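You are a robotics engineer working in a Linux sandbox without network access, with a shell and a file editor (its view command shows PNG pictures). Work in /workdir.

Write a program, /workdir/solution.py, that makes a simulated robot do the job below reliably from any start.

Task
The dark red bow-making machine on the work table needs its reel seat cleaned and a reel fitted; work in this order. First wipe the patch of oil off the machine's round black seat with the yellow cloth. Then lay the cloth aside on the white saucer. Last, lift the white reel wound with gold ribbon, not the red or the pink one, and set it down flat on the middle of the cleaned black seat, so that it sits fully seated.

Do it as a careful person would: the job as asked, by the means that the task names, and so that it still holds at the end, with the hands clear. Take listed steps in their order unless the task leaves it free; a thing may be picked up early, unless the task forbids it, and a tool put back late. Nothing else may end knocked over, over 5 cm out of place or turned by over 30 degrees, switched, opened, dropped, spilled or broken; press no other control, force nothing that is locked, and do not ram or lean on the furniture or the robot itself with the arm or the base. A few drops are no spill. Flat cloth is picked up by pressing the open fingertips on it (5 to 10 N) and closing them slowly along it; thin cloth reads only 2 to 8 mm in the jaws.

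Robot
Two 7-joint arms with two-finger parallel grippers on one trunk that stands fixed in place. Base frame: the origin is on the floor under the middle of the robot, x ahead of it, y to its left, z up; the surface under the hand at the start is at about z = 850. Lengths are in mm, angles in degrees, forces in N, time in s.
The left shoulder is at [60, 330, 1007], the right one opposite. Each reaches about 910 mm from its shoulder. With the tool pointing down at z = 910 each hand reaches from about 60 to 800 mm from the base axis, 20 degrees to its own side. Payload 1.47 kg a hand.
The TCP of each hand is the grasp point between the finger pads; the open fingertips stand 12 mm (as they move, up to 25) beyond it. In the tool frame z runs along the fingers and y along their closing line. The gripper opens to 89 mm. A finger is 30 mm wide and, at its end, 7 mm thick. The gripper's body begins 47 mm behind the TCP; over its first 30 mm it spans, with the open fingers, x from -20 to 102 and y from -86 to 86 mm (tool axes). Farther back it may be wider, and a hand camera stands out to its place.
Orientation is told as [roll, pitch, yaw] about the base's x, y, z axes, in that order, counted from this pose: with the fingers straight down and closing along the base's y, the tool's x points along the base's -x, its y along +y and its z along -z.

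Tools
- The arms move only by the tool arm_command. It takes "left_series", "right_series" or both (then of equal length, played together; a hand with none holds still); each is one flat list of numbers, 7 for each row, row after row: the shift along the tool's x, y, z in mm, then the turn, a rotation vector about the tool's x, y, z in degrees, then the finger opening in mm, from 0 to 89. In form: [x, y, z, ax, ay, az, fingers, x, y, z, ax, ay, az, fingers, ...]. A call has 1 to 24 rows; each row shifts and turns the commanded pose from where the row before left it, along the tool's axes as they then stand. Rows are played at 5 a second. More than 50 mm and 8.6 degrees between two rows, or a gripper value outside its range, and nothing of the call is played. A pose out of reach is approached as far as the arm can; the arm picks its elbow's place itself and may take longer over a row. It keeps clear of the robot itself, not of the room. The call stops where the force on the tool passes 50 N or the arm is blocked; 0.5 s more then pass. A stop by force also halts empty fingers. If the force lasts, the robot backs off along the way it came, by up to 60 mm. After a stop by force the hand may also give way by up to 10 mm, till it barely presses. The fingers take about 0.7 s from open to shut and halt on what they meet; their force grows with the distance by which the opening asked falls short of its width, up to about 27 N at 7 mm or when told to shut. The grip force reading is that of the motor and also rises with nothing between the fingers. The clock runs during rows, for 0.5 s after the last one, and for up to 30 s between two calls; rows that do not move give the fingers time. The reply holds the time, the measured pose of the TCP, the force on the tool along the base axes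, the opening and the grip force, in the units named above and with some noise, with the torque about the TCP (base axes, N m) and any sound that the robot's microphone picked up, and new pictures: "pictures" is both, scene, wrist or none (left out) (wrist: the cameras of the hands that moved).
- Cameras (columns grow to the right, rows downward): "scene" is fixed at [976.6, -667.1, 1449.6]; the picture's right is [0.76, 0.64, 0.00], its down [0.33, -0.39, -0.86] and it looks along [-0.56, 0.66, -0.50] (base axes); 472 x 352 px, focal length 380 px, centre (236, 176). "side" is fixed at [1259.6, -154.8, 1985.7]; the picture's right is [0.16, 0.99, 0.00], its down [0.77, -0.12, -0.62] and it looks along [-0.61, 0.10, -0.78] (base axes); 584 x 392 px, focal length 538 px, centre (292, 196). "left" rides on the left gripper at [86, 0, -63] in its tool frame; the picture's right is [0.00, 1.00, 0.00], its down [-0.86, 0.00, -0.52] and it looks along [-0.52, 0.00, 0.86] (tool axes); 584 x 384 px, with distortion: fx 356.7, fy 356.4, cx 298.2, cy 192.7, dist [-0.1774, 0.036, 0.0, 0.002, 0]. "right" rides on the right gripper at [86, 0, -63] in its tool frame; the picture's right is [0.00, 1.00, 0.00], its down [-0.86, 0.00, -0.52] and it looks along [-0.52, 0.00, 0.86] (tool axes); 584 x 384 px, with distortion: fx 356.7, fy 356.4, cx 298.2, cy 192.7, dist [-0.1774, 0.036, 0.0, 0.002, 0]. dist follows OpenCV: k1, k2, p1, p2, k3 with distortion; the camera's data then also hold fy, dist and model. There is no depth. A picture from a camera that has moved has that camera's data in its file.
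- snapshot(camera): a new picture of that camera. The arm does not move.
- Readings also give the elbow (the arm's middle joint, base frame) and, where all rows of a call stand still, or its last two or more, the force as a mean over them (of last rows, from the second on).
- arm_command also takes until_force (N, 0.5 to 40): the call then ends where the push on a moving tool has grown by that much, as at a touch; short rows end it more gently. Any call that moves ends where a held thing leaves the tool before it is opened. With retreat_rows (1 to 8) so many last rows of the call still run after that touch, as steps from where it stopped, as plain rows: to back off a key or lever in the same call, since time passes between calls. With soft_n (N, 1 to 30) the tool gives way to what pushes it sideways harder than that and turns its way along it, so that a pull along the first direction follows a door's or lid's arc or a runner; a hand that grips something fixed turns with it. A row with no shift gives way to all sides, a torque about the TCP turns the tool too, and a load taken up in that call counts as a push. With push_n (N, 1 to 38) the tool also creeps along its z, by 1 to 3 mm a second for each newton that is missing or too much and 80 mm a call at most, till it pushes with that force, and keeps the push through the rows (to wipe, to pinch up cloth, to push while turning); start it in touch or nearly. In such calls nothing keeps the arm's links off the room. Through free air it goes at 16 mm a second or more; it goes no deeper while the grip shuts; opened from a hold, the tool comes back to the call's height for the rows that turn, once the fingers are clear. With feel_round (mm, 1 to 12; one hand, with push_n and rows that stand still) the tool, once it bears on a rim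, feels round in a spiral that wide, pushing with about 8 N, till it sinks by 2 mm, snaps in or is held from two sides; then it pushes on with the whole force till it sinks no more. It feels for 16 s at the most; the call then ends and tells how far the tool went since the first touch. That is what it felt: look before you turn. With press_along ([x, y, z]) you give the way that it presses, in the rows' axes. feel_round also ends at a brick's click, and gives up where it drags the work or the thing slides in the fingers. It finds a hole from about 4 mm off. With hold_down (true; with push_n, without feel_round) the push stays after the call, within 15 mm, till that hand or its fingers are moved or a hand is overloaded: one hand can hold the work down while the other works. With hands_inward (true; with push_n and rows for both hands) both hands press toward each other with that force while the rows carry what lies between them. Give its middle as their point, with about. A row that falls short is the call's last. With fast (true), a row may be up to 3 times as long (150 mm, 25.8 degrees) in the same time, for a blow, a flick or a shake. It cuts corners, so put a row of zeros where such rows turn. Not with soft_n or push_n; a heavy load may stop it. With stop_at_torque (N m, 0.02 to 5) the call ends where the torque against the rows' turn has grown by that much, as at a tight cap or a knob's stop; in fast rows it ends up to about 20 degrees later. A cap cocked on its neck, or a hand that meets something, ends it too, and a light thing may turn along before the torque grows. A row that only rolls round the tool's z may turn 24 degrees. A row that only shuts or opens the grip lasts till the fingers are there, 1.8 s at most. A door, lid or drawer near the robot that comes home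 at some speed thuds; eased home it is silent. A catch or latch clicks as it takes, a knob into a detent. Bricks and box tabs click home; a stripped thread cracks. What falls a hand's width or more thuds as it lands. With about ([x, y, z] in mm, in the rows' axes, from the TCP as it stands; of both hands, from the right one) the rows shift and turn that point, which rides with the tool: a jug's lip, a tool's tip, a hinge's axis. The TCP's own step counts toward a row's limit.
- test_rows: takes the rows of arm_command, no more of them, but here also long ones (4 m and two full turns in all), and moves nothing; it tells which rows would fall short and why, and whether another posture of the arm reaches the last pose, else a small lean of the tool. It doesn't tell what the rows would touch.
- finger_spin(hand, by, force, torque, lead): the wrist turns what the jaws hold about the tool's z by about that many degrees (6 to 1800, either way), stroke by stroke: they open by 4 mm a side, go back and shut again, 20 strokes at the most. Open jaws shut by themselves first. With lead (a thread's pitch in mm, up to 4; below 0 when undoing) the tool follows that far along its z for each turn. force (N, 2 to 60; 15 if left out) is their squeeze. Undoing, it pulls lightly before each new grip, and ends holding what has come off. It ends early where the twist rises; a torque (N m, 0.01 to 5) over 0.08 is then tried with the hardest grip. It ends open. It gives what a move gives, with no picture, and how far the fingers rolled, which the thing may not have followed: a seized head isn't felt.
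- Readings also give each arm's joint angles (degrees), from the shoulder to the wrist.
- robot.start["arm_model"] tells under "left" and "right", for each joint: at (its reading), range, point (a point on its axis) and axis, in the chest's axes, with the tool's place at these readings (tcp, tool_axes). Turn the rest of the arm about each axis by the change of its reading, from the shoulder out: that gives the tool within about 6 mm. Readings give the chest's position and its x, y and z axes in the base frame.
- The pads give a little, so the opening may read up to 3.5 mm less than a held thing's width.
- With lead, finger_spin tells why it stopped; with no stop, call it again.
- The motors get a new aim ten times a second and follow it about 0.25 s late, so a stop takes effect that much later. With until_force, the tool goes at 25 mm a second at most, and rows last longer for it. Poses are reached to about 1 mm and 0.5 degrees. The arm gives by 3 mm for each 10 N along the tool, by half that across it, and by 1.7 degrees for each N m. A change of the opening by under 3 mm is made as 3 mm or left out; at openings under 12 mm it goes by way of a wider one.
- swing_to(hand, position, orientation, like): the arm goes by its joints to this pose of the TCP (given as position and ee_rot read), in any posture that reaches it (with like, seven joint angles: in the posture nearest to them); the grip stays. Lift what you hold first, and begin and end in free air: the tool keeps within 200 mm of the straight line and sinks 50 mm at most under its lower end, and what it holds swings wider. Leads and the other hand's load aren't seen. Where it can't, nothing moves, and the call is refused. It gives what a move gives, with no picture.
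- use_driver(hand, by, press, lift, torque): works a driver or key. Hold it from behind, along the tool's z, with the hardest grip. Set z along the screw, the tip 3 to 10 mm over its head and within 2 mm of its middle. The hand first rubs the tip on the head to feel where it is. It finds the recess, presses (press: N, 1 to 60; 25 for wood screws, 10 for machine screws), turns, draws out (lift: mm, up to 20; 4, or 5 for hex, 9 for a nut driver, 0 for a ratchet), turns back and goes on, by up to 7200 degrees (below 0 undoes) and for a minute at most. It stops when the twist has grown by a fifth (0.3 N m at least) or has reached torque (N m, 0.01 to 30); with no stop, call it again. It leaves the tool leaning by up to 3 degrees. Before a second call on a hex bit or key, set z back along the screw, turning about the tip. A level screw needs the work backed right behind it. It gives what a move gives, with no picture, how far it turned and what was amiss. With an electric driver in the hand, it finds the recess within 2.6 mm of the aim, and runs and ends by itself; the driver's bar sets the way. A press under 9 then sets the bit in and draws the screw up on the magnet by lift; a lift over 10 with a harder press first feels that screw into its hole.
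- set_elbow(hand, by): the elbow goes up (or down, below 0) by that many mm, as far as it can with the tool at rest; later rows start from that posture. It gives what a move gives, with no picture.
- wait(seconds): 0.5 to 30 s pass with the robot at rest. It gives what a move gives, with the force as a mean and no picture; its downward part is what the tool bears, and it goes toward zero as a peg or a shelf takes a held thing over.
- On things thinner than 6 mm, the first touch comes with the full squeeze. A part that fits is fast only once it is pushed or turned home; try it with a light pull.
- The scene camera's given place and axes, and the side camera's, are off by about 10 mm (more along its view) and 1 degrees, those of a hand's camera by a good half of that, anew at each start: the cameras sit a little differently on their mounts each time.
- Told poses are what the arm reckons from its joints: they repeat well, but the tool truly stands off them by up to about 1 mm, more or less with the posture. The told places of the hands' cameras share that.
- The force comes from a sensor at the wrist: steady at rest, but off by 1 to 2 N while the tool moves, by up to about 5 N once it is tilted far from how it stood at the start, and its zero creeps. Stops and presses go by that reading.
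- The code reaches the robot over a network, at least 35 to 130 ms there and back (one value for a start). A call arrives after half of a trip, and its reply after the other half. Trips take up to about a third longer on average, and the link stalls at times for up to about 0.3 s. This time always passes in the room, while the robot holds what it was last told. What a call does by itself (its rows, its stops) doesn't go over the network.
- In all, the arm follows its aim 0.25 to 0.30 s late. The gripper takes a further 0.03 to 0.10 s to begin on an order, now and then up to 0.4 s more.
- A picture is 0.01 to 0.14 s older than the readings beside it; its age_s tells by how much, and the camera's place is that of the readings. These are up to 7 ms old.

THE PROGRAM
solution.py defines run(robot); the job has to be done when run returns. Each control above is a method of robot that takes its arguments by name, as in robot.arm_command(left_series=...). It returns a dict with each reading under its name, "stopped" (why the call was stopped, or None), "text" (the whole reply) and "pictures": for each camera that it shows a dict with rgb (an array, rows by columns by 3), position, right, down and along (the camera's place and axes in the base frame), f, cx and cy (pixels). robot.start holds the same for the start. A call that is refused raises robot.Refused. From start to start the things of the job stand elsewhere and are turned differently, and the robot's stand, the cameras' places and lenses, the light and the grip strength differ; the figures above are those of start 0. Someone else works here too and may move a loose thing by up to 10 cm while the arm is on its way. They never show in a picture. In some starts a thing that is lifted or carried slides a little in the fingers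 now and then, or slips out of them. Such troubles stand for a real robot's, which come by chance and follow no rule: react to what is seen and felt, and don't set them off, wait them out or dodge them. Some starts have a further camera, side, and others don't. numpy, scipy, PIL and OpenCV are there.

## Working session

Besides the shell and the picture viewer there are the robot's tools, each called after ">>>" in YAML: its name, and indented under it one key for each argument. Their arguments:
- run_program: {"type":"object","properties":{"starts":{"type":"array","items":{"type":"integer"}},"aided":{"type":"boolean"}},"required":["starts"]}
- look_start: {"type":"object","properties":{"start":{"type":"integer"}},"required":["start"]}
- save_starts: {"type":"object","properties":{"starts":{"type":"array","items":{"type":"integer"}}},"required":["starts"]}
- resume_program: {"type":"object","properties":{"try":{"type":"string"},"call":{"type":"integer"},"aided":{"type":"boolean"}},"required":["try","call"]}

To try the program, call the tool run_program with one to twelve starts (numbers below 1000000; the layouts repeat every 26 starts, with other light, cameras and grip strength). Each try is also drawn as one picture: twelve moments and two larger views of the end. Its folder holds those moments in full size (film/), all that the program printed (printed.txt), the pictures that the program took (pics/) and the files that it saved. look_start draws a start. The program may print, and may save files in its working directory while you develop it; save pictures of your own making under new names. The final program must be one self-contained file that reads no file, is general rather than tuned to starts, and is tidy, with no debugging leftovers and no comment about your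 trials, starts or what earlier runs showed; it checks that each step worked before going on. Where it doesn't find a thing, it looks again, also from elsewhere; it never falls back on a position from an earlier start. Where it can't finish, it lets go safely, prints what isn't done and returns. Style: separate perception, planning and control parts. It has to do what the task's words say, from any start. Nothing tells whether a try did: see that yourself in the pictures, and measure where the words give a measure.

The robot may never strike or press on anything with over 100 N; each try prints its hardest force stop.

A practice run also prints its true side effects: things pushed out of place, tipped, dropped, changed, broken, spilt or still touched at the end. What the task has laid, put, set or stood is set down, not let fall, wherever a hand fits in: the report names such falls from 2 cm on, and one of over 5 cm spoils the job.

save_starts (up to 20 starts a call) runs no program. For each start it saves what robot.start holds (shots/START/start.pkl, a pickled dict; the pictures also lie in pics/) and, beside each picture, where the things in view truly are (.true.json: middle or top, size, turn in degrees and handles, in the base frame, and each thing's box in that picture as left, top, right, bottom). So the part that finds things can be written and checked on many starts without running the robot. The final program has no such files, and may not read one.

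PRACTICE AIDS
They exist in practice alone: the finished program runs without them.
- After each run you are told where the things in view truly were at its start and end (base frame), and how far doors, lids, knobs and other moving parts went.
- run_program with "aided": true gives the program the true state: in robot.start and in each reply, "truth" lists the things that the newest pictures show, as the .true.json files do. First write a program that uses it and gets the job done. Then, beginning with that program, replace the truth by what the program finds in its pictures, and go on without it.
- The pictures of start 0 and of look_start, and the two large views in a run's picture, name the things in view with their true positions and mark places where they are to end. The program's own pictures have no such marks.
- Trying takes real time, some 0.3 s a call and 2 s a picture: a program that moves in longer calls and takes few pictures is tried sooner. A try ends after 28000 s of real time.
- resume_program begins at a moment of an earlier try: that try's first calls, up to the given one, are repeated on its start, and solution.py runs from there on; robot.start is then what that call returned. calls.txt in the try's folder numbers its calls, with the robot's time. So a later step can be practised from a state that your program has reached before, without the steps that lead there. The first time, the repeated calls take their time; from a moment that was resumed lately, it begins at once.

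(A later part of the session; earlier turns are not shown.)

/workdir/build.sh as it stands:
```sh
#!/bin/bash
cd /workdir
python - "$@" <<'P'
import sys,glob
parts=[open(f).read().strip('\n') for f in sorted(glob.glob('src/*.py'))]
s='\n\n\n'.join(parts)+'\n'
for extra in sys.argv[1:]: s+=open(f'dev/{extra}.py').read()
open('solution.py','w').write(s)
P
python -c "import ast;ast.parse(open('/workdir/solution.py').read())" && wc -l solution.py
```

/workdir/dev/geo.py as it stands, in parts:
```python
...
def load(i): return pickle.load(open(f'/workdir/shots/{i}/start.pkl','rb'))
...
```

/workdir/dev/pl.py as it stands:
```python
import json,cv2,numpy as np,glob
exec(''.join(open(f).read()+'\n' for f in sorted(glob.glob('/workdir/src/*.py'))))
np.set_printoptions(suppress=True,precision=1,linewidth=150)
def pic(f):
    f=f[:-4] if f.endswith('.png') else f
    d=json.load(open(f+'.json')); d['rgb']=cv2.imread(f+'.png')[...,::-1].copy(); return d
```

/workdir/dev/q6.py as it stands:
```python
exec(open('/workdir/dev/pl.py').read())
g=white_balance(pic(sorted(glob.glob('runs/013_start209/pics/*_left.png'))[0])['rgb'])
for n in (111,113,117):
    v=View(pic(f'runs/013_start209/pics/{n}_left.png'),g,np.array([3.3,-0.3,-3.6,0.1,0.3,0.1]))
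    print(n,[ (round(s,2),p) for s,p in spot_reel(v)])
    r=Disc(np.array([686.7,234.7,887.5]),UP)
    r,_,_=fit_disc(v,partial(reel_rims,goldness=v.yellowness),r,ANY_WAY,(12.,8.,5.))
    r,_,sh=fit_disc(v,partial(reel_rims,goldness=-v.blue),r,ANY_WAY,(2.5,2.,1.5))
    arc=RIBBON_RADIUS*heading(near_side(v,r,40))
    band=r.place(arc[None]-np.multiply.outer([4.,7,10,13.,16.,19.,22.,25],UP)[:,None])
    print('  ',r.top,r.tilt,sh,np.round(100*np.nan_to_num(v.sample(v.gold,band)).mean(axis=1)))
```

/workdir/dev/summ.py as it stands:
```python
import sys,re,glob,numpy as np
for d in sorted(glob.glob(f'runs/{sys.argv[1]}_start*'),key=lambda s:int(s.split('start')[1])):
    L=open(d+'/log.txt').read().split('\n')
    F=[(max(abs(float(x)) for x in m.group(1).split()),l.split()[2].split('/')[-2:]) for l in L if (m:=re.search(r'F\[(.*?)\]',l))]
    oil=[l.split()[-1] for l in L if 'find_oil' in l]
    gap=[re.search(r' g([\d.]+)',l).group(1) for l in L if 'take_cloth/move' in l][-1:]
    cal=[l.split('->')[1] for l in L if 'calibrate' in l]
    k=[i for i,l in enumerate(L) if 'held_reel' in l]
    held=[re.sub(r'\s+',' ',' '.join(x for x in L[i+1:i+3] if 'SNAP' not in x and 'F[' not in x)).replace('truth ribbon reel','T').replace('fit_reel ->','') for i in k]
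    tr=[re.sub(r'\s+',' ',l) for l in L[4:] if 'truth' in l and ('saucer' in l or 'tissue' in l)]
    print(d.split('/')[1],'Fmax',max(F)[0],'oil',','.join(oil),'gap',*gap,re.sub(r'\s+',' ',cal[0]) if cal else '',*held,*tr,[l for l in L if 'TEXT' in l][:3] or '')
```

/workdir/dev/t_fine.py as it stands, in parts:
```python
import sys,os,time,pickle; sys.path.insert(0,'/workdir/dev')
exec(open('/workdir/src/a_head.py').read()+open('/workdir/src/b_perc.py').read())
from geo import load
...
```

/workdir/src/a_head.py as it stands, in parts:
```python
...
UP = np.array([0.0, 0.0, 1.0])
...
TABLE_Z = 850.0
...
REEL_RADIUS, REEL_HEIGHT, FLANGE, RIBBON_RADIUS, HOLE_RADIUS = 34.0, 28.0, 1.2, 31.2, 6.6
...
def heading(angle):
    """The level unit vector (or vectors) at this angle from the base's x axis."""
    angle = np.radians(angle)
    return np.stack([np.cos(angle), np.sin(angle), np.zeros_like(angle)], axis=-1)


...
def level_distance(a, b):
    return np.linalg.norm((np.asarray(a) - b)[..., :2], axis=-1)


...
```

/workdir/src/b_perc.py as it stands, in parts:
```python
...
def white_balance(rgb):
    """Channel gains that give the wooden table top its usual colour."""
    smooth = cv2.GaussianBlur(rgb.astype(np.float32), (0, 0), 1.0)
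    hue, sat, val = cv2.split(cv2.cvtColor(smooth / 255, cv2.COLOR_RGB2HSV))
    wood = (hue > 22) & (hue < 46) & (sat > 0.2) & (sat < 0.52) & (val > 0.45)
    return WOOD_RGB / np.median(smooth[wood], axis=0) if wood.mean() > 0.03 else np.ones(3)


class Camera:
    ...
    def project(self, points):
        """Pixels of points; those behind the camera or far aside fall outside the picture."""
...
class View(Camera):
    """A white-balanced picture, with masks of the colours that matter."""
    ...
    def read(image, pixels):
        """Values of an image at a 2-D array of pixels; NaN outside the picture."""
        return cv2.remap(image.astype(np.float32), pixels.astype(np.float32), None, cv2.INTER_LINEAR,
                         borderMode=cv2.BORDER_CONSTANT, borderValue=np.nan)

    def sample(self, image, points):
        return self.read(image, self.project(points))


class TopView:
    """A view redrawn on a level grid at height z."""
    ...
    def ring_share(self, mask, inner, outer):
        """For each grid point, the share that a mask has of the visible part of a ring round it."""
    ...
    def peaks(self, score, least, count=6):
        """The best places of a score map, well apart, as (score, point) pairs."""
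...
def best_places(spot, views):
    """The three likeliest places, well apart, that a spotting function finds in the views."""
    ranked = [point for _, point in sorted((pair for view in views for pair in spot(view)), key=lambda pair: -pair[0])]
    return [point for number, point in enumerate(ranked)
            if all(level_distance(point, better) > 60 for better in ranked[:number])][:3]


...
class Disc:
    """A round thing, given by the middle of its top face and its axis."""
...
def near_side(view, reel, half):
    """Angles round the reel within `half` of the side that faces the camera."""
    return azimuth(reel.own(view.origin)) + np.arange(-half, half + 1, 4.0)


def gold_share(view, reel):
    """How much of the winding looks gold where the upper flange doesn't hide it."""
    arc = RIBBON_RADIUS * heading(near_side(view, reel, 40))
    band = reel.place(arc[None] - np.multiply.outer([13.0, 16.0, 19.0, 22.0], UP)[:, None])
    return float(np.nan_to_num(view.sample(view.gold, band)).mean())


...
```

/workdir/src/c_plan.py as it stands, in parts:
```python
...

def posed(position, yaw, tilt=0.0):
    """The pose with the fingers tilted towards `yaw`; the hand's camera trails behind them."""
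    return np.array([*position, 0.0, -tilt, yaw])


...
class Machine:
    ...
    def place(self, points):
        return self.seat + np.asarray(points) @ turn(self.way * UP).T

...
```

View /tmp/s.png

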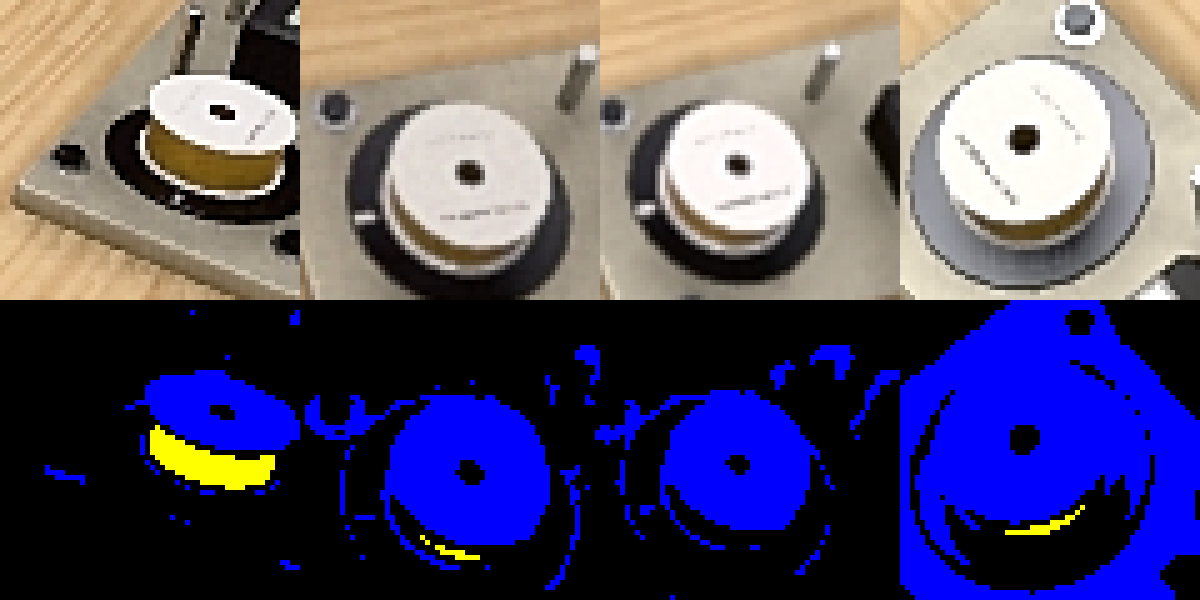

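```bash
cd /workdir && cat > dev/q9.py <<'E'
exec(open('/workdir/dev/pl.py').read())
import pickle,sys,collections,re
from multiprocessing import Pool
def gmax(view,reel):
    arc = RIBBON_RADIUS * heading(near_side(view, reel, 40))
    band = reel.place(arc[None] - np.multiply.outer([13.0, 16.0, 19.0, 22.0], UP)[:, None])
    return float(np.nan_to_num(view.sample(view.gold, band)).mean(axis=1).max())
def spotB(view):
    found = []
    for z in TABLE_Z + REEL_HEIGHT + np.array([0.0, 22.0]):
        top = TopView(view, z, step=2.5)
        contrast = top.ring_share(view.blue, 10, REEL_RADIUS - 4) - top.ring_share(view.blue, REEL_RADIUS + 4, REEL_RADIUS + 12)
        score = top.ring_share(view.white, 10, REEL_RADIUS - 4) * np.tanh(contrast / 60)
        found += [(value * gmax(view, Disc(point, UP)), point) for value, point in top.peaks(score, 0.35, 12)]
    return [pair for pair in found if pair[0] > 0.2]
def fixed(s):
    st=pickle.load(open(f'shots/{s}/start.pkl','rb'))
    th=[t for f in glob.glob(f'shots/{s}/pics/*.true.json') for t in json.load(open(f))['things']]
    r=np.array([t for t in th if t['name']=='ribbon reel' and t['centre'][0]<950][0]['centre'])
    out=[]
    for n,p in st['pictures'].items():
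        v=View(p,white_balance(p['rgb']))
        u=v.project(r+14*UP); H,W=v.blue.shape
        if not (15<u[0]<W-15 and 25<u[1]<H-25): continue
        out.append((n if n in('scene','side') else 'hand',*[''.join('Y' if level_distance(q,r)<75 else 'n' for q in best_places(f,[v]))[:1] or '-' for f in (spot_reel,spotB)]))
    return out
cv2.setNumThreads(1)
with Pool(4) as p: R=p.map(fixed,list(range(40))+list(range(100,120)))
for k,v in sorted(collections.Counter(x for o in R for x in o).items()): print(k,v)
# close views taken by the reel searches of earlier runs
def close(a):
    d,f=a
    v=View(pic(f),white_balance(pic(sorted(glob.glob(d+'/pics/*_left.png'))[0])['rgb']))
    return d,f[-12:-4],[max(((round(s,2),p.round()) for s,p in fn(v) if level_distance(p,v.origin)<330),key=lambda x:x[0],default=None) for fn in (spot_reel,spotB)]
jobs=[]
for d in sorted(glob.glob('runs/01[0-3]_*')):
    snaps=[l for l in open(d+'/log.txt') if 'SNAP left' in l]
    files=[f for f in sorted(glob.glob(d+'/pics/*_left.png')) if '/000_' not in f]
    if len(files)!=len(snaps): print(d,len(files),len(snaps)); continue
    jobs+=[(d,f) for f,l in zip(files,snaps) if 'seat_reel' in l and 'search' in l]
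with Pool(4) as p:
    for r in p.map(close,jobs): print(r[0][5:],r[1],*[f'{x[0]} {x[1]}' if x else None for x in r[2]],sep=' | ')
E
python dev/q9.py
```

```text
('hand', '-', '-') 9
('hand', '-', 'n') 6
('hand', 'Y', 'Y') 21
('hand', 'Y', 'n') 1
('hand', 'n', 'n') 1
('scene', '-', '-') 2
('scene', '-', 'Y') 1
('scene', '-', 'n') 4
('scene', 'Y', 'Y') 53
('side', '-', '-') 5
('side', '-', 'n') 9
('side', 'Y', 'Y') 45
('side', 'Y', 'n') 1
010_start0 | 082_left | 0.98 [786. 206. 900.] | 0.98 [803. 205. 878.]
010_start0 | 084_left | 0.97 [787. 208. 900.] | 0.99 [786. 207. 900.]
010_start0 | 101_left | 0.94 [787. 141. 900.] | 0.98 [786. 141. 900.]
010_start12 | 083_left | 0.98 [779. 204. 900.] | 0.99 [797. 208. 878.]
010_start17 | 081_left | 0.8 [792. 158. 878.] | 0.99 [791. 159. 878.]
010_start19 | 081_left | 0.83 [787. 254. 900.] | 0.99 [786. 256. 900.]
010_start2 | 081_left | 0.94 [796. 205. 878.] | 0.98 [795. 205. 878.]
010_start20 | 082_left | 0.98 [787. 255. 900.] | 0.98 [807. 259. 878.]
010_start3 | 081_left | 0.88 [782. 259. 900.] | 0.99 [781. 260. 900.]
010_start5 | 081_left | 0.99 [881. 156. 900.] | 0.98 [881. 156. 900.]
010_start6 | 081_left | 0.96 [778. 262. 900.] | 0.97 [792. 265. 878.]
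010_start8 | 080_left | 0.99 [783. 148. 900.] | 0.99 [782. 148. 900.]
010_start8 | 082_left | 0.99 [782. 148. 900.] | 0.98 [781. 148. 900.]
011_start12 | 111_left | 0.98 [778. 204. 900.] | 0.99 [796. 207. 878.]
011_start12 | 126_left | 0.99 [778. 205. 900.] | 0.99 [777. 205. 900.]
011_start12 | 142_left | 0.99 [777. 208. 900.] | 0.99 [777. 207. 900.]
011_start12 | 162_left | 0.73 [657. 201. 878.] | 0.86 [655. 201. 878.]
011_start13 | 099_left | 0.9 [775. 258. 900.] | 0.99 [794. 263. 878.]
011_start13 | 120_left | 0.74 [592. 194. 878.] | 0.7 [593. 194. 878.]
011_start5 | 099_left | None | None
011_start5 | 101_left | None | 0.83 [931. 407. 878.]
011_start5 | 104_left | 0.32 [928. 403. 900.] | 0.86 [933. 392. 900.]
011_start5 | 106_left | None | 0.81 [941. 384. 878.]
011_start5 | 108_left | None | None
011_start5 | 111_left | 0.98 [881. 155. 900.] | 0.98 [904. 158. 878.]
011_start7 | 092_left | 0.97 [783. 258. 900.] | 0.99 [782. 256. 900.]
011_start7 | 114_left | 0.93 [562. 220. 878.] | 0.94 [562. 220. 878.]
011_start8 | 102_left | 0.98 [783. 148. 900.] | 0.99 [782. 147. 900.]
011_start8 | 104_left | 0.99 [781. 149. 900.] | 0.99 [781. 148. 900.]
011_start8 | 127_left | 1.0 [538.  80. 878.] | 0.99 [538.  80. 878.]
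012_start16 | 101_left | 0.97 [772. 146. 900.] | 0.98 [791. 147. 878.]
012_start16 | 107_left | 0.96 [771. 147. 900.] | 0.98 [791. 150. 878.]
012_start9 | 107_left | 0.97 [778. 249. 900.] | 0.99 [796. 251. 878.]
012_start9 | 113_left | 0.99 [775. 247. 900.] | 0.98 [800. 255. 878.]
012_start9 | 115_left | 0.83 [779. 248. 900.] | 0.99 [779. 248. 900.]
013_start209 | 085_left | 0.8 [616.  72. 878.] | 0.8 [615.  71. 878.]
013_start209 | 088_left | 0.78 [619.  72. 878.] | 0.78 [618.  71. 878.]
013_start209 | 090_left | 0.75 [626.  69. 878.] | 0.73 [626.  68. 878.]
013_start209 | 092_left | 0.99 [782. 251. 900.] | 0.98 [782. 251. 900.]
013_start209 | 111_left | 0.24 [680. 227. 900.] | 0.61 [698. 232. 878.]
013_start209 | 113_left | 0.35 [698. 234. 878.] | 0.76 [699. 234. 878.]
013_start213 | 085_left | 0.96 [880. 156. 900.] | 0.99 [880. 155. 900.]
013_start217 | 083_left | 0.98 [782. 258. 878.] | 0.97 [782. 258. 878.]
013_start220 | 085_left | 0.99 [807. 210. 878.] | 0.98 [805. 209. 878.]
013_start225 | 085_left | 0.96 [795. 163. 878.] | 0.98 [793. 162. 878.]
013_start231 | 082_left | 0.98 [784. 259. 900.] | 0.97 [783. 258. 900.]
```

```bash
cd /workdir && python - <<'E'
def sub(f,a,b):
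    s=open(f).read(); assert s.count(a)==1,(f,a,s.count(a)); open(f,'w').write(s.replace(a,b))
sub('src/b_perc.py','''    """How much of the winding looks gold where the upper flange doesn't hide it."""''','''    """How much of the winding looks gold at the height where it shows best."""''')
sub('src/b_perc.py','''view.sample(view.gold, band)).mean())''','''view.sample(view.gold, band)).mean(axis=1).max())''')
E
sed -n '/lay_cloth SNAP/,/reel_grasp_angles/p' runs/013_start209/log.txt | tail -62 | grep -v "fit_reel -> None" | awk '/fit_disc/{printf $3" ";next}{print ""; print}' | cut -c1-120 | grep -v '^$' | tail -22; python dev/q6.py | grep -v '^  '; ./build.sh wrap
```

```text
62 126s lay_cloth/move R [582 20 1065] [0 0 90] F[0 -0 0] g88.4 q7 127 
63 lay_cloth SNAP right
0.6 
      fit_saucer -> [577.4  49.2 873.2]
      find_cloth -> [589.5  39.6 873.2] 0.36 106
      cloth_share_on -> 0.9
64 130s seat_reel/search/guesses/withdraw/move R [370 -441 1149] [0 -0 90] F[-0 0 -0] g88.4 q7 78 
65 seat_reel/search/guesses SNAP scene
66 seat_reel/search/guesses SNAP side
67 135s seat_reel/search/look_at/move L [480 44 1065] [-0 -20 -8] F[0 0 1] g88.7 q7 -140 
68 seat_reel/search/look_at SNAP left
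69 137s seat_reel/search/look_at/move L [510 57 1065] [0 -20 10] F[1 0 1] g88.7 q7 -125 
70 seat_reel/search/look_at SNAP left
0.42 0.44 0.45 0.42 0.42 0.41 0.42 0.4 0.47 0.42 
71 141s seat_reel/search/look_at/move L [556 -13 1065] [0 -20 55] F[1 0 0] g88.7 q7 -92 
72 seat_reel/search/look_at SNAP left
0.48 0.42 0.5 0.43 0.49 0.54 0.51 0.42 0.47 0.54 
73 144s seat_reel/search/look_at/move L [696 228 1066] [0 -20 16] F[1 0 1] g88.7 q7 -158 
74 seat_reel/search/look_at SNAP left
0.91 1.0 
      fit_reel -> [780.7 254.8 899.1] tilt 0.0
      reel_grasp_angles -> [16. 15.]
111 [(0.55, array([696.7, 236.7, 878. ])), (0.56, array([676.6, 231.4, 900. ])), (0.47, array([853.4, 541.9, 900. ])), (0.37, array([874.1, 520.5, 900. ]))]
113 [(0.58, array([693.1, 236.9, 878. ])), (0.67, array([887.9, 600.1, 878. ])), (0.7, array([677.5, 230. , 900. ])), (0.72, array([847.5, 559.2, 900. ]))]
117 [(0.26, array([959.9, 588. , 878. ])), (0.46, array([684. , 235.1, 878. ])), (0.3, array([917.9, 641.2, 878. ])), (0.21, array([929.3, 696.3, 878. ])), (0.57, array([662.5, 230. , 900. ]))]
1231 solution.py
```

>>> run_program:
  starts: [26,40,41,44,47,48,50,51]

```text
start 26: the program ran to its end; ended at 186 s after 94 calls; force stops 0; side effects: none; picture: runs/014_start26/film.png
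truly, at the start (base frame, mm): polishing cloth middle [443.0, -362.0, 851.0], its own corners [[347.0, -277.0, 852.0], [356.0, -453.0, 851.0], [534.0, -445.0, 851.0], [524.0, -268.0, 851.0]], 100% lying open; saucer middle [519.0, -17.0, 860.0], turned -143.0 degrees; ribbon reel middle [780.0, 205.0, 886.0], turned -90.0 degrees; bow maker reel seat top [460.0, 155.0, 870.0], turned 90.0 degrees; bow maker crank middle [440.0, 372.0, 989.0], turned to -0.0 degrees (shut 0.0, open 360.0); tissue paper middle [480.0, -130.0, 850.0], its own corners [[380.0, -30.0, 850.0], [380.0, -230.0, 851.0], [580.0, -230.0, 850.0], [580.0, -30.0, 851.0]], 100% lying open
truly, at the end (base frame, mm): polishing cloth middle [513.0, -20.0, 869.0], its own corners [[455.0, -5.0, 868.0], [485.0, -56.0, 867.0], [539.0, -101.0, 875.0], [529.0, 58.0, 872.0]], 41% lying open; saucer middle [519.0, -17.0, 860.0], turned -143.0 degrees; ribbon reel middle [460.0, 155.0, 884.0], turned -12.0 degrees; bow maker reel seat top [460.0, 155.0, 870.0], turned 90.0 degrees; bow maker crank middle [440.0, 372.0, 989.0], turned to -0.0 degrees (shut 0.0, open 360.0); display ring middle [375.0, -530.0, 855.0], turned -90.0 degrees; display bangle middle [450.0, -535.0, 858.0], turned -90.0 degrees; wedding sweet middle [375.0, -610.0, 861.0], turned -90.0 degrees; wedding sweet middle [420.0, -610.0, 861.0], turned -90.0 degrees; wedding sweet middle [465.0, -610.0, 861.0], turned -90.0 degrees; trinket tray middle [420.0, -620.0, 862.0], turned -90.0 degrees; wedding sweet middle [375.0, -680.0, 861.0], turned -90.0 degrees; wedding sweet middle [420.0, -680.0, 861.0], turned -90.0 degrees; foam pad middle [620.0, -420.0, 858.0]; watch cushion middle [620.0, -510.0, 863.0]; wedding sweet middle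 [465.0, -680.0, 861.0], turned -90.0 degrees
truly, parts that move: bow maker crank turns from 0 (shut) to 360 (open) degrees: -0 at the start, -0 to -0 on the way, -0 at the end; packing island bows drawer slides from 0 (shut) to 320 (open) mm: 0 at the start, 0 to 0 on the way, 0 at the end; ribbon winder reel table turns from 0 (shut) to 360 (open) degrees: -0 at the start, -0 to 0.1 on the way, 0.1 at the end; packing island cords drawer slides from 0 (shut) to 320 (open) mm: 0 at the start, 0 to 0 on the way, 0 at the end; ribbon winder crank turns from 0 (shut) to 360 (open) degrees: 0 at the start, 0 to 0 on the way, 0 at the end
The job is done.

start 40: the program ran to its end; ended at 175 s after 90 calls; force stops 0; side effects: none; picture: runs/014_start40/film.png
truly, at the start (base frame, mm): polishing cloth middle [443.0, -312.0, 851.0], its own corners [[347.0, -227.0, 852.0], [356.0, -403.0, 851.0], [534.0, -395.0, 851.0], [524.0, -218.0, 851.0]], 100% lying open; saucer middle [453.0, 38.0, 860.0], turned -126.0 degrees; ribbon reel middle [780.0, 255.0, 886.0], turned -90.0 degrees; bow maker reel seat top [460.0, 205.0, 870.0], turned 90.0 degrees; bow maker crank middle [440.0, 422.0, 989.0], turned to -0.0 degrees (shut 0.0, open 360.0); tissue paper middle [480.0, -80.0, 850.0], its own corners [[380.0, 20.0, 850.0], [380.0, -180.0, 851.0], [580.0, -180.0, 850.0], [580.0, 20.0, 851.0]], 100% lying open; packing island bows drawer middle [448.0, 250.0, 723.0], slid to 0.0 (shut 0.0, open 320.0); foam pad middle [620.0, -290.0, 858.0]; foam pad middle [620.0, -370.0, 858.0]; display ring middle [375.0, -480.0, 855.0], turned -90.0 degrees
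truly, at the end (base frame, mm): polishing cloth middle [446.0, 40.0, 871.0], its own corners [[379.0, 84.0, 880.0], [453.0, -1.0, 868.0], [482.0, -22.0, 869.0], [508.0, 75.0, 868.0]], 37% lying open; saucer middle [453.0, 38.0, 860.0], turned -126.0 degrees; ribbon reel middle [460.0, 203.0, 884.0], turned -15.0 degrees; bow maker reel seat top [460.0, 205.0, 870.0], turned 90.0 degrees; bow maker crank middle [440.0, 422.0, 989.0], turned to -0.0 degrees (shut 0.0, open 360.0); display ring middle [375.0, -480.0, 855.0], turned -90.0 degrees; display bangle middle [450.0, -485.0, 858.0], turned -90.0 degrees; wedding sweet middle [375.0, -560.0, 861.0], turned -90.0 degrees; wedding sweet middle [420.0, -560.0, 861.0], turned -90.0 degrees; trinket tray middle [420.0, -570.0, 862.0], turned -90.0 degrees; wedding sweet middle [465.0, -560.0, 861.0], turned -90.0 degrees; wedding sweet middle [375.0, -630.0, 861.0], turned -90.0 degrees; gift box lid middle [600.0, -570.0, 888.0], turned 90.0 degrees; watch cushion middle [620.0, -460.0, 863.0]; gift box middle [600.0, -570.0, 871.0], turned 90.0 degrees; foam pad middle [620.0, -370.0, 858.0]
truly, parts that move: bow maker crank turns from 0 (shut) to 360 (open) degrees: -0 at the start, -0 to -0 on the way, -0 at the end; packing island bows drawer slides from 0 (shut) to 320 (open) mm: 0 at the start, 0 to 0 on the way, 0 at the end; ribbon winder reel table turns from 0 (shut) to 360 (open) degrees: -0 at the start, -0.1 to -0 on the way, -0.1 at the end; packing island cords drawer slides from 0 (shut) to 320 (open) mm: 0 at the start, 0 to 0 on the way, 0 at the end; ribbon winder crank turns from 0 (shut) to 360 (open) degrees: 0 at the start, 0 to 0 on the way, 0 at the end
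The job is done.

start 41: the program ran to its end; ended at 175 s after 90 calls; force stops 0; side effects: none; picture: runs/014_start41/film.png
truly, at the start (base frame, mm): polishing cloth middle [443.0, -312.0, 851.0], its own corners [[347.0, -227.0, 852.0], [356.0, -403.0, 851.0], [534.0, -395.0, 851.0], [524.0, -218.0, 851.0]], 100% lying open; saucer middle [600.0, -38.0, 860.0], turned -37.0 degrees; ribbon reel middle [780.0, 255.0, 886.0], turned -90.0 degrees; bow maker reel seat top [460.0, 205.0, 870.0], turned 90.0 degrees; tissue paper middle [480.0, -80.0, 850.0], its own corners [[380.0, 20.0, 850.0], [380.0, -180.0, 851.0], [580.0, -180.0, 850.0], [580.0, 20.0, 851.0]], 100% lying open; bow maker crank middle [440.0, 422.0, 989.0], turned to -0.0 degrees (shut 0.0, open 360.0); foam pad middle [620.0, -290.0, 858.0]
truly, at the end (base frame, mm): polishing cloth middle [599.0, -37.0, 869.0], its own corners [[619.0, 28.0, 869.0], [564.0, -119.0, 869.0], [622.0, -83.0, 865.0], [642.0, -20.0, 862.0]], 32% lying open; saucer middle [600.0, -38.0, 860.0], turned -37.0 degrees; ribbon reel middle [460.0, 205.0, 884.0], turned -15.0 degrees; bow maker reel seat top [460.0, 205.0, 870.0], turned 90.0 degrees; bow maker crank middle [440.0, 422.0, 989.0], turned to -0.0 degrees (shut 0.0, open 360.0); display ring middle [375.0, -480.0, 855.0], turned -90.0 degrees; display bangle middle [450.0, -485.0, 858.0], turned -90.0 degrees; wedding sweet middle [375.0, -560.0, 861.0], turned -90.0 degrees; wedding sweet middle [420.0, -560.0, 861.0], turned -90.0 degrees; trinket tray middle [420.0, -570.0, 862.0], turned -90.0 degrees; wedding sweet middle [465.0, -560.0, 861.0], turned -90.0 degrees; wedding sweet middle [375.0, -630.0, 861.0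], turned -90.0 degrees; wedding sweet middle [420.0, -630.0, 861.0], turned -90.0 degrees; wedding sweet middle [465.0, -630.0, 861.0], turned -90.0 degrees; gift box lid middle [600.0, -570.0, 888.0], turned 90.0 degrees; watch cushion middle [620.0, -460.0, 863.0]
truly, parts that move: bow maker crank turns from 0 (shut) to 360 (open) degrees: -0 at the start, -0 to -0 on the way, -0 at the end; packing island bows drawer slides from 0 (shut) to 320 (open) mm: 0 at the start, 0 to 0 on the way, 0 at the end; ribbon winder reel table turns from 0 (shut) to 360 (open) degrees: -0 at the start, -0 to -0 on the way, -0 at the end; packing island cords drawer slides from 0 (shut) to 320 (open) mm: 0 at the start, 0 to 0 on the way, 0 at the end; ribbon winder crank turns from 0 (shut) to 360 (open) degrees: 0 at the start, 0 to 0 on the way, -0 at the end
The job is done.

start 44: the program ran to its end; ended at 177 s after 92 calls; force stops 0; side effects: none; picture: runs/014_start44/film.png
truly, at the start (base frame, mm): polishing cloth middle [443.0, -362.0, 851.0], its own corners [[347.0, -277.0, 852.0], [356.0, -453.0, 851.0], [534.0, -445.0, 851.0], [524.0, -268.0, 851.0]], 100% lying open; saucer middle [590.0, 13.0, 860.0], turned -82.0 degrees; ribbon reel middle [780.0, 205.0, 886.0], turned -90.0 degrees; bow maker reel seat top [460.0, 155.0, 870.0], turned 90.0 degrees; bow maker crank middle [440.0, 372.0, 989.0], turned to -0.0 degrees (shut 0.0, open 360.0); tissue paper middle [480.0, -130.0, 850.0], its own corners [[380.0, -30.0, 850.0], [380.0, -230.0, 851.0], [580.0, -230.0, 850.0], [580.0, -30.0, 851.0]], 100% lying open; foam pad middle [620.0, -340.0, 858.0]; packing island bows drawer middle [448.0, 200.0, 723.0], slid to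 0.0 (shut 0.0, open 320.0)
truly, at the end (base frame, mm): polishing cloth middle [581.0, 9.0, 871.0], its own corners [[530.0, 43.0, 869.0], [545.0, -37.0, 871.0], [589.0, -59.0, 870.0], [642.0, 74.0, 869.0]], 41% lying open; saucer middle [590.0, 13.0, 860.0], turned -82.0 degrees; ribbon reel middle [459.0, 155.0, 884.0], turned -12.0 degrees; bow maker reel seat top [460.0, 155.0, 870.0], turned 90.0 degrees; bow maker crank middle [440.0, 372.0, 989.0], turned to -0.0 degrees (shut 0.0, open 360.0); display ring middle [375.0, -530.0, 855.0], turned -90.0 degrees; display bangle middle [450.0, -535.0, 858.0], turned -90.0 degrees; wedding sweet middle [375.0, -610.0, 861.0], turned -90.0 degrees; wedding sweet middle [420.0, -610.0, 861.0], turned -90.0 degrees; wedding sweet middle [465.0, -610.0, 861.0], turned -90.0 degrees; trinket tray middle [420.0, -620.0, 862.0], turned -90.0 degrees; wedding sweet middle [375.0, -680.0, 861.0], turned -90.0 degrees; foam pad middle [620.0, -420.0, 858.0]; watch cushion middle [620.0, -510.0, 863.0]; foam pad middle [620.0, -340.0, 858.0]; packing island cords drawer middle [448.0, -400.0, 723.0], slid to 0.0 (shut 0.0, open 320.0)
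truly, parts that move: bow maker crank turns from 0 (shut) to 360 (open) degrees: -0 at the start, -0 to -0 on the way, -0 at the end; packing island bows drawer slides from 0 (shut) to 320 (open) mm: 0 at the start, 0 to 0 on the way, 0 at the end; ribbon winder reel table turns from 0 (shut) to 360 (open) degrees: -0 at the start, -0 to 0.2 on the way, 0.2 at the end; packing island cords drawer slides from 0 (shut) to 320 (open) mm: 0 at the start, 0 to 0 on the way, 0 at the end; ribbon winder crank turns from 0 (shut) to 360 (open) degrees: 0 at the start, 0 to 0 on the way, 0 at the end
The job is done.

start 47: the program ran to its end; ended at 185 s after 90 calls; force stops 0; side effects: none; picture: runs/014_start47/film.png
truly, at the start (base frame, mm): polishing cloth middle [443.0, -412.0, 851.0], its own corners [[347.0, -327.0, 852.0], [356.0, -503.0, 851.0], [534.0, -495.0, 851.0], [524.0, -318.0, 851.0]], 100% lying open; saucer middle [591.0, -100.0, 860.0], turned 152.0 degrees; ribbon reel middle [780.0, 155.0, 886.0], turned -90.0 degrees; bow maker reel seat top [460.0, 105.0, 870.0], turned 90.0 degrees; bow maker crank middle [440.0, 322.0, 989.0], turned to -0.0 degrees (shut 0.0, open 360.0); tissue paper middle [480.0, -180.0, 850.0], its own corners [[380.0, -80.0, 850.0], [380.0, -280.0, 851.0], [580.0, -280.0, 850.0], [580.0, -80.0, 850.0]], 100% lying open; packing island bows drawer middle [448.0, 150.0, 723.0], slid to 0.0 (shut 0.0, open 320.0)
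truly, at the end (base frame, mm): polishing cloth middle [588.0, -101.0, 870.0], its own corners [[526.0, -78.0, 870.0], [597.0, -177.0, 873.0], [631.0, -117.0, 857.0], [617.0, -24.0, 872.0]], 34% lying open; saucer middle [591.0, -100.0, 860.0], turned 152.0 degrees; ribbon reel middle [460.0, 105.0, 884.0], turned -10.0 degrees; bow maker reel seat top [460.0, 105.0, 870.0], turned 90.0 degrees; bow maker crank middle [440.0, 322.0, 989.0], turned to -0.0 degrees (shut 0.0, open 360.0); display ring middle [375.0, -580.0, 855.0], turned -90.0 degrees; display bangle middle [450.0, -585.0, 858.0], turned -90.0 degrees; trinket tray middle [420.0, -670.0, 862.0], turned -90.0 degrees; foam pad middle [620.0, -470.0, 858.0]; foam pad middle [620.0, -390.0, 858.0]; watch cushion middle [620.0, -560.0, 863.0]; tissue paper middle [480.0, -180.0, 850.0], its own corners [[380.0, -80.0, 850.0], [380.0, -280.0, 851.0], [580.0, -280.0, 850.0], [580.0, -80.0, 850.0]], 100% lying open; gift box lid middle [600.0, -670.0, 888.0], turned 90.0 degrees; gift box middle [600.0, -670.0, 871.0], turned 90.0 degrees; packing island cords drawer middle [448.0, -450.0, 723.0], slid to 0.0 (shut 0.0, open 320.0)
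truly, parts that move: bow maker crank turns from 0 (shut) to 360 (open) degrees: -0 at the start, -0 to -0 on the way, -0 at the end; packing island bows drawer slides from 0 (shut) to 320 (open) mm: 0 at the start, 0 to 0 on the way, 0 at the end; packing island cords drawer slides from 0 (shut) to 320 (open) mm: 0 at the start, 0 to 0 on the way, 0 at the end; ribbon winder reel table turns from 0 (shut) to 360 (open) degrees: -0 at the start, -0 to 0.2 on the way, 0.2 at the end; ribbon winder crank turns from 0 (shut) to 360 (open) degrees: 0 at the start, 0 to 0 on the way, 0 at the end
The job is done.

start 48: the program ran to its end; ended at 174 s after 90 calls; force stops 0; side effects: none; picture: runs/014_start48/film.png
truly, at the start (base frame, mm): polishing cloth middle [443.0, -312.0, 851.0], its own corners [[347.0, -227.0, 852.0], [356.0, -403.0, 851.0], [534.0, -395.0, 851.0], [524.0, -218.0, 851.0]], 100% lying open; saucer middle [593.0, -4.0, 860.0], turned 69.0 degrees; ribbon reel middle [780.0, 255.0, 886.0], turned -90.0 degrees; bow maker reel seat top [460.0, 205.0, 870.0], turned 90.0 degrees; bow maker crank middle [440.0, 422.0, 989.0], turned to -0.0 degrees (shut 0.0, open 360.0); tissue paper middle [480.0, -80.0, 850.0], its own corners [[380.0, 20.0, 850.0], [380.0, -180.0, 851.0], [580.0, -180.0, 850.0], [580.0, 20.0, 850.0]], 100% lying open; foam pad middle [620.0, -290.0, 858.0]
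truly, at the end (base frame, mm): polishing cloth middle [577.0, -7.0, 871.0], its own corners [[535.0, 35.0, 870.0], [539.0, -57.0, 879.0], [586.0, -72.0, 869.0], [617.0, 74.0, 868.0]], 42% lying open; saucer middle [593.0, -4.0, 860.0], turned 69.0 degrees; ribbon reel middle [460.0, 203.0, 884.0], turned -16.0 degrees; bow maker reel seat top [460.0, 205.0, 870.0], turned 90.0 degrees; bow maker crank middle [440.0, 422.0, 989.0], turned to -0.0 degrees (shut 0.0, open 360.0); display ring middle [375.0, -480.0, 855.0], turned -90.0 degrees; display bangle middle [450.0, -485.0, 858.0], turned -90.0 degrees; wedding sweet middle [375.0, -560.0, 861.0], turned -90.0 degrees; wedding sweet middle [420.0, -560.0, 861.0], turned -90.0 degrees; trinket tray middle [420.0, -570.0, 862.0], turned -90.0 degrees; wedding sweet middle [465.0, -560.0, 861.0], turned -90.0 degrees; wedding sweet middle [375.0, -630.0, 861.0], turned -90.0 degrees; wedding sweet middle [420.0, -630.0, 861.0], turned -90.0 degrees; wedding sweet middle [465.0, -630.0, 861.0], turned -90.0 degrees; gift box lid middle [600.0, -570.0, 888.0], turned 90.0 degrees; watch cushion middle [620.0, -460.0, 863.0]
truly, parts that move: bow maker crank turns from 0 (shut) to 360 (open) degrees: -0 at the start, -0 to -0 on the way, -0 at the end; packing island bows drawer slides from 0 (shut) to 320 (open) mm: 0 at the start, 0 to 0 on the way, 0 at the end; ribbon winder reel table turns from 0 (shut) to 360 (open) degrees: -0 at the start, -0 to 0.1 on the way, 0.1 at the end; packing island cords drawer slides from 0 (shut) to 320 (open) mm: 0 at the start, 0 to 0 on the way, 0 at the end; ribbon winder crank turns from 0 (shut) to 360 (open) degrees: 0 at the start, 0 to 0 on the way, -0 at the end
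The job is done.

start 50: the program ran to its end; ended at 181 s after 90 calls; force stops 0; side effects: none; picture: runs/014_start50/film.png
truly, at the start (base frame, mm): polishing cloth middle [443.0, -312.0, 851.0], its own corners [[347.0, -227.0, 852.0], [357.0, -403.0, 851.0], [534.0, -395.0, 851.0], [524.0, -218.0, 851.0]], 100% lying open; saucer middle [535.0, 46.0, 860.0], turned -146.0 degrees; ribbon reel middle [780.0, 255.0, 886.0], turned -90.0 degrees; bow maker reel seat top [460.0, 205.0, 870.0], turned 90.0 degrees; bow maker crank middle [440.0, 422.0, 989.0], turned to -0.0 degrees (shut 0.0, open 360.0); tissue paper middle [480.0, -80.0, 850.0], its own corners [[380.0, 20.0, 850.0], [380.0, -180.0, 851.0], [580.0, -180.0, 850.0], [580.0, 20.0, 851.0]], 100% lying open; packing island bows drawer middle [448.0, 250.0, 723.0], slid to 0.0 (shut 0.0, open 320.0); foam pad middle [620.0, -290.0, 858.0]; foam pad middle [620.0, -370.0, 858.0]
truly, at the end (base frame, mm): polishing cloth middle [541.0, 44.0, 869.0], its own corners [[557.0, 77.0, 858.0], [537.0, -10.0, 865.0], [550.0, 35.0, 859.0], [555.0, 83.0, 858.0]], 26% lying open; saucer middle [535.0, 46.0, 860.0], turned -146.0 degrees; ribbon reel middle [460.0, 204.0, 884.0], turned -16.0 degrees; bow maker reel seat top [460.0, 205.0, 870.0], turned 90.0 degrees; bow maker crank middle [440.0, 422.0, 989.0], turned to -0.0 degrees (shut 0.0, open 360.0); display ring middle [375.0, -480.0, 855.0], turned -90.0 degrees; display bangle middle [450.0, -485.0, 858.0], turned -90.0 degrees; wedding sweet middle [375.0, -560.0, 861.0], turned -90.0 degrees; wedding sweet middle [420.0, -560.0, 861.0], turned -90.0 degrees; trinket tray middle [420.0, -570.0, 862.0], turned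 -90.0 degrees; wedding sweet middle [465.0, -560.0, 861.0], turned -90.0 degrees; gift box lid middle [600.0, -570.0, 888.0], turned 90.0 degrees; watch cushion middle [620.0, -460.0, 863.0]; gift box middle [600.0, -570.0, 871.0], turned 90.0 degrees; foam pad middle [620.0, -370.0, 858.0]; foam pad middle [620.0, -290.0, 858.0]
truly, parts that move: bow maker crank turns from 0 (shut) to 360 (open) degrees: -0 at the start, -0 to -0 on the way, -0 at the end; packing island bows drawer slides from 0 (shut) to 320 (open) mm: 0 at the start, 0 to 0 on the way, 0 at the end; ribbon winder reel table turns from 0 (shut) to 360 (open) degrees: -0 at the start, -0.1 to 0.1 on the way, 0.1 at the end; packing island cords drawer slides from 0 (shut) to 320 (open) mm: 0 at the start, 0 to 0 on the way, 0 at the end; ribbon winder crank turns from 0 (shut) to 360 (open) degrees: 0 at the start, 0 to 0 on the way, -0 at the end
The job is done.

start 51: the program ran to its end; ended at 181 s after 96 calls; force stops 0; side effects: none; picture: runs/014_start51/film.png
truly, at the start (base frame, mm): polishing cloth middle [443.0, -312.0, 851.0], its own corners [[347.0, -227.0, 852.0], [356.0, -403.0, 851.0], [534.0, -395.0, 851.0], [524.0, -218.0, 851.0]], 100% lying open; saucer middle [527.0, 24.0, 860.0], turned 70.0 degrees; ribbon reel middle [780.0, 255.0, 886.0], turned -90.0 degrees; bow maker reel seat top [460.0, 205.0, 870.0], turned 90.0 degrees; bow maker crank middle [440.0, 422.0, 989.0], turned to -0.0 degrees (shut 0.0, open 360.0); tissue paper middle [480.0, -80.0, 850.0], its own corners [[380.0, 20.0, 850.0], [380.0, -180.0, 851.0], [580.0, -180.0, 850.0], [580.0, 20.0, 851.0]], 100% lying open; packing island bows drawer middle [448.0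, 250.0, 723.0], slid to 0.0 (shut 0.0, open 320.0); foam pad middle [620.0, -290.0, 858.0]
truly, at the end (base frame, mm): polishing cloth middle [526.0, 27.0, 871.0], its own corners [[476.0, 65.0, 869.0], [485.0, -32.0, 878.0], [534.0, -37.0, 867.0], [533.0, 79.0, 868.0]], 40% lying open; saucer middle [527.0, 24.0, 860.0], turned 70.0 degrees; ribbon reel middle [459.0, 204.0, 884.0], turned -11.0 degrees; bow maker reel seat top [460.0, 205.0, 870.0], turned 90.0 degrees; bow maker crank middle [440.0, 422.0, 989.0], turned to -0.0 degrees (shut 0.0, open 360.0); display ring middle [375.0, -480.0, 855.0], turned -90.0 degrees; display bangle middle [450.0, -485.0, 858.0], turned -90.0 degrees; wedding sweet middle [375.0, -560.0, 861.0], turned -90.0 degrees; wedding sweet middle [420.0, -560.0, 861.0], turned -90.0 degrees; trinket tray middle [420.0, -570.0, 862.0], turned -90.0 degrees; wedding sweet middle [465.0, -560.0, 861.0], turned -90.0 degrees; wedding sweet middle [375.0, -630.0, 861.0], turned -90.0 degrees; wedding sweet middle [420.0, -630.0, 861.0], turned -90.0 degrees; wedding sweet middle [465.0, -630.0, 861.0], turned -90.0 degrees; gift box lid middle [600.0, -570.0, 888.0], turned 90.0 degrees; watch cushion middle [620.0, -460.0, 863.0]
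truly, parts that move: bow maker crank turns from 0 (shut) to 360 (open) degrees: -0 at the start, -0 to -0 on the way, -0 at the end; packing island bows drawer slides from 0 (shut) to 320 (open) mm: 0 at the start, 0 to 0 on the way, 0 at the end; ribbon winder reel table turns from 0 (shut) to 360 (open) degrees: -0 at the start, -0 to 0.2 on the way, 0.2 at the end; packing island cords drawer slides from 0 (shut) to 320 (open) mm: 0 at the start, 0 to 0 on the way, 0 at the end; ribbon winder crank turns from 0 (shut) to 360 (open) degrees: 0 at the start, 0 to 0 on the way, 0 at the end
The job is done.
```

```bash
cd /workdir && python dev/summ.py 014 | cut -c1-160; for d in runs/013_* runs/014_*; do echo "$d | $(grep -m1 find_cloth $d/log.txt | cut -c20-) | $(grep -m1 'fit_reel -> \[' $d/log.txt | cut -c18-) | $(grep cloth_share_on $d/log.txt | awk '{printf $3" "}')"; done
cat > dev/seats.py <<'E'
# top views of the seat: before wiping and after wiping, from the program's own pictures
import sys
exec(open('/workdir/dev/pl.py').read())
rows=[]
for d in sorted(glob.glob(f'runs/{sys.argv[1]}_start*'),key=lambda s:int(s.split('start')[1])):
    files=[f for f in sorted(glob.glob(d+'/pics/*_left.png')) if '/000_' not in f]
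    P=[pic(f) for f in files]
    # the inspection views: camera low, looking at the seat
    sel=[(f,p) for f,p in zip(files,P) if abs(p['position'][2]-(995+63))<4 and abs(p['along'][2]+0.856)<0.03]
    col=[]
    for f,p in (sel[0],sel[-1]):
        im=p['rgb'][...,::-1][40:300,162:422].copy(); im=cv2.resize(im,(200,200),interpolation=cv2.INTER_AREA)
        im=(255*(im/255.)**0.7).astype(np.uint8)
        cv2.putText(im,d.split('start')[1],(3,14),0,0.5,(255,255,255),1); col.append(im)
    last=cv2.resize(P[-2]['rgb'][...,::-1][0:300,142:442],(200,200),interpolation=cv2.INTER_AREA)
    cloth=cv2.resize(P[-1]['rgb'][...,::-1][0:300,142:442],(200,200),interpolation=cv2.INTER_AREA)
    rows.append(np.vstack(col+[last,cloth]))
cv2.imwrite('/tmp/seats.png',np.hstack(rows))
E
python dev/seats.py 014
```

```text
014_start26 Fmax 8.0 oil 916,902,0,0 gap 2.4  [-3. 3.2 0.4 -0.3 -0.5 0. ] [460.2 154.3 870.2] 
014_start40 Fmax 9.0 oil 776,828,0,0 gap 2.4  [-1. 2.6 -2.6 -0.1 0.2 0. ] [460.3 203.8 869.6] 
014_start41 Fmax 9.0 oil 868,888,0,0 gap 2.3  [ 1. -0.2 0.6 0.4 -0.4 -0. ] [459.5 206. 868.9] 
014_start44 Fmax 9.0 oil 639,839,0,0 gap 2.4  [ 2.8 2.3 -6.9 -0.2 0.3 0. ] [459.8 155.4 869.7] 
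014_start47 Fmax 8.0 oil 1017,974,0,0 gap 2.3  [-1.3 -2.1 -6.1 0.1 0.1 -0.1] [459.3 105.6 869.7] 
014_start48 Fmax 8.0 oil 1036,1043,0,0 gap 2.3  [ 3.2 4. 5.3 -0.4 0.2 0. ] [460.3 204.7 869.2] 
014_start50 Fmax 8.0 oil 934,945,0,0 gap 7.2  [ 6.2 -1.6 -8.6 0.2 0.2 0. ] [460. 206.2 869.6] 
014_start51 Fmax 8.0 oil 1043,984,0,0 gap 2.4  [ 0.4 1.1 0.1 0.5 -0.5 0.1] [460.4 205.6 868.7] 
runs/013_start209 |  [ 439.  -314.7  850. ] 1.04 180 |  [780.7 254.8 899.1] tilt 0.0 | 0.9 0.84 
runs/013_start213 |  [ 546.9 -398.9  850. ] 0.90 180 |  [880.4 153.6 898.5] tilt 0.1 | 0.98 0.95 
runs/013_start217 |  [ 423.  -350.2  850. ] 1.10 1 |  [781.8 254.6 898.3] tilt 0.6 | 0.98 0.99 
runs/013_start220 |  [ 444.  -332.1  850. ] 0.98 90 |  [781.8 205.9 899.4] tilt 0.3 | 0.9 0.91 
runs/013_start225 |  [ 414.5 -434.4  850. ] 1.09 2 |  [772.7 157.3 899. ] tilt 0.9 | 0.96 0.97 
runs/013_start231 |  [ 449.1 -330.9  850. ] 1.05 180 |  [779.9 255.2 899.6] tilt 0.3 | 0.95 0.96 
runs/014_start26 |  [ 439.3 -380.7  850. ] 1.07 2 |  [780.6 203.8 900.2] tilt 0.1 | 0.97 0.94 
runs/014_start40 |  [ 418.4 -325.4  850. ] 1.05 3 |  [780.7 254.2 899.6] tilt 0.4 | 0.99 0.99 
runs/014_start41 |  [ 450.6 -308.2  850. ] 1.03 180 |  [780.  256.  897.9] tilt 0.1 | 0.97 0.98 
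runs/014_start44 |  [ 430.5 -386.7  850. ] 1.12 91 |  [779.9 205.8 899.7] tilt 0.2 | 0.99 0.96 
runs/014_start47 |  [ 453.7 -418.   850. ] 1.01 2 |  [779.7 155.5 899.7] tilt 0.3 | 1.0 1.0 
runs/014_start48 |  [ 431.3 -319.3  850. ] 1.08 180 |  [780.8 254.6 899.6] tilt 0.1 | 0.94 0.92 
runs/014_start50 |  [ 416.8 -335.8  850. ] 1.07 4 |  [781.1 256.6 899.6] tilt 0.3 | 1.0 1.0 
runs/014_start51 |  [ 439.7 -322.   850. ] 1.05 90 |  [781.7 255.6 899. ] tilt 0.4 | 0.91 0.93 
```

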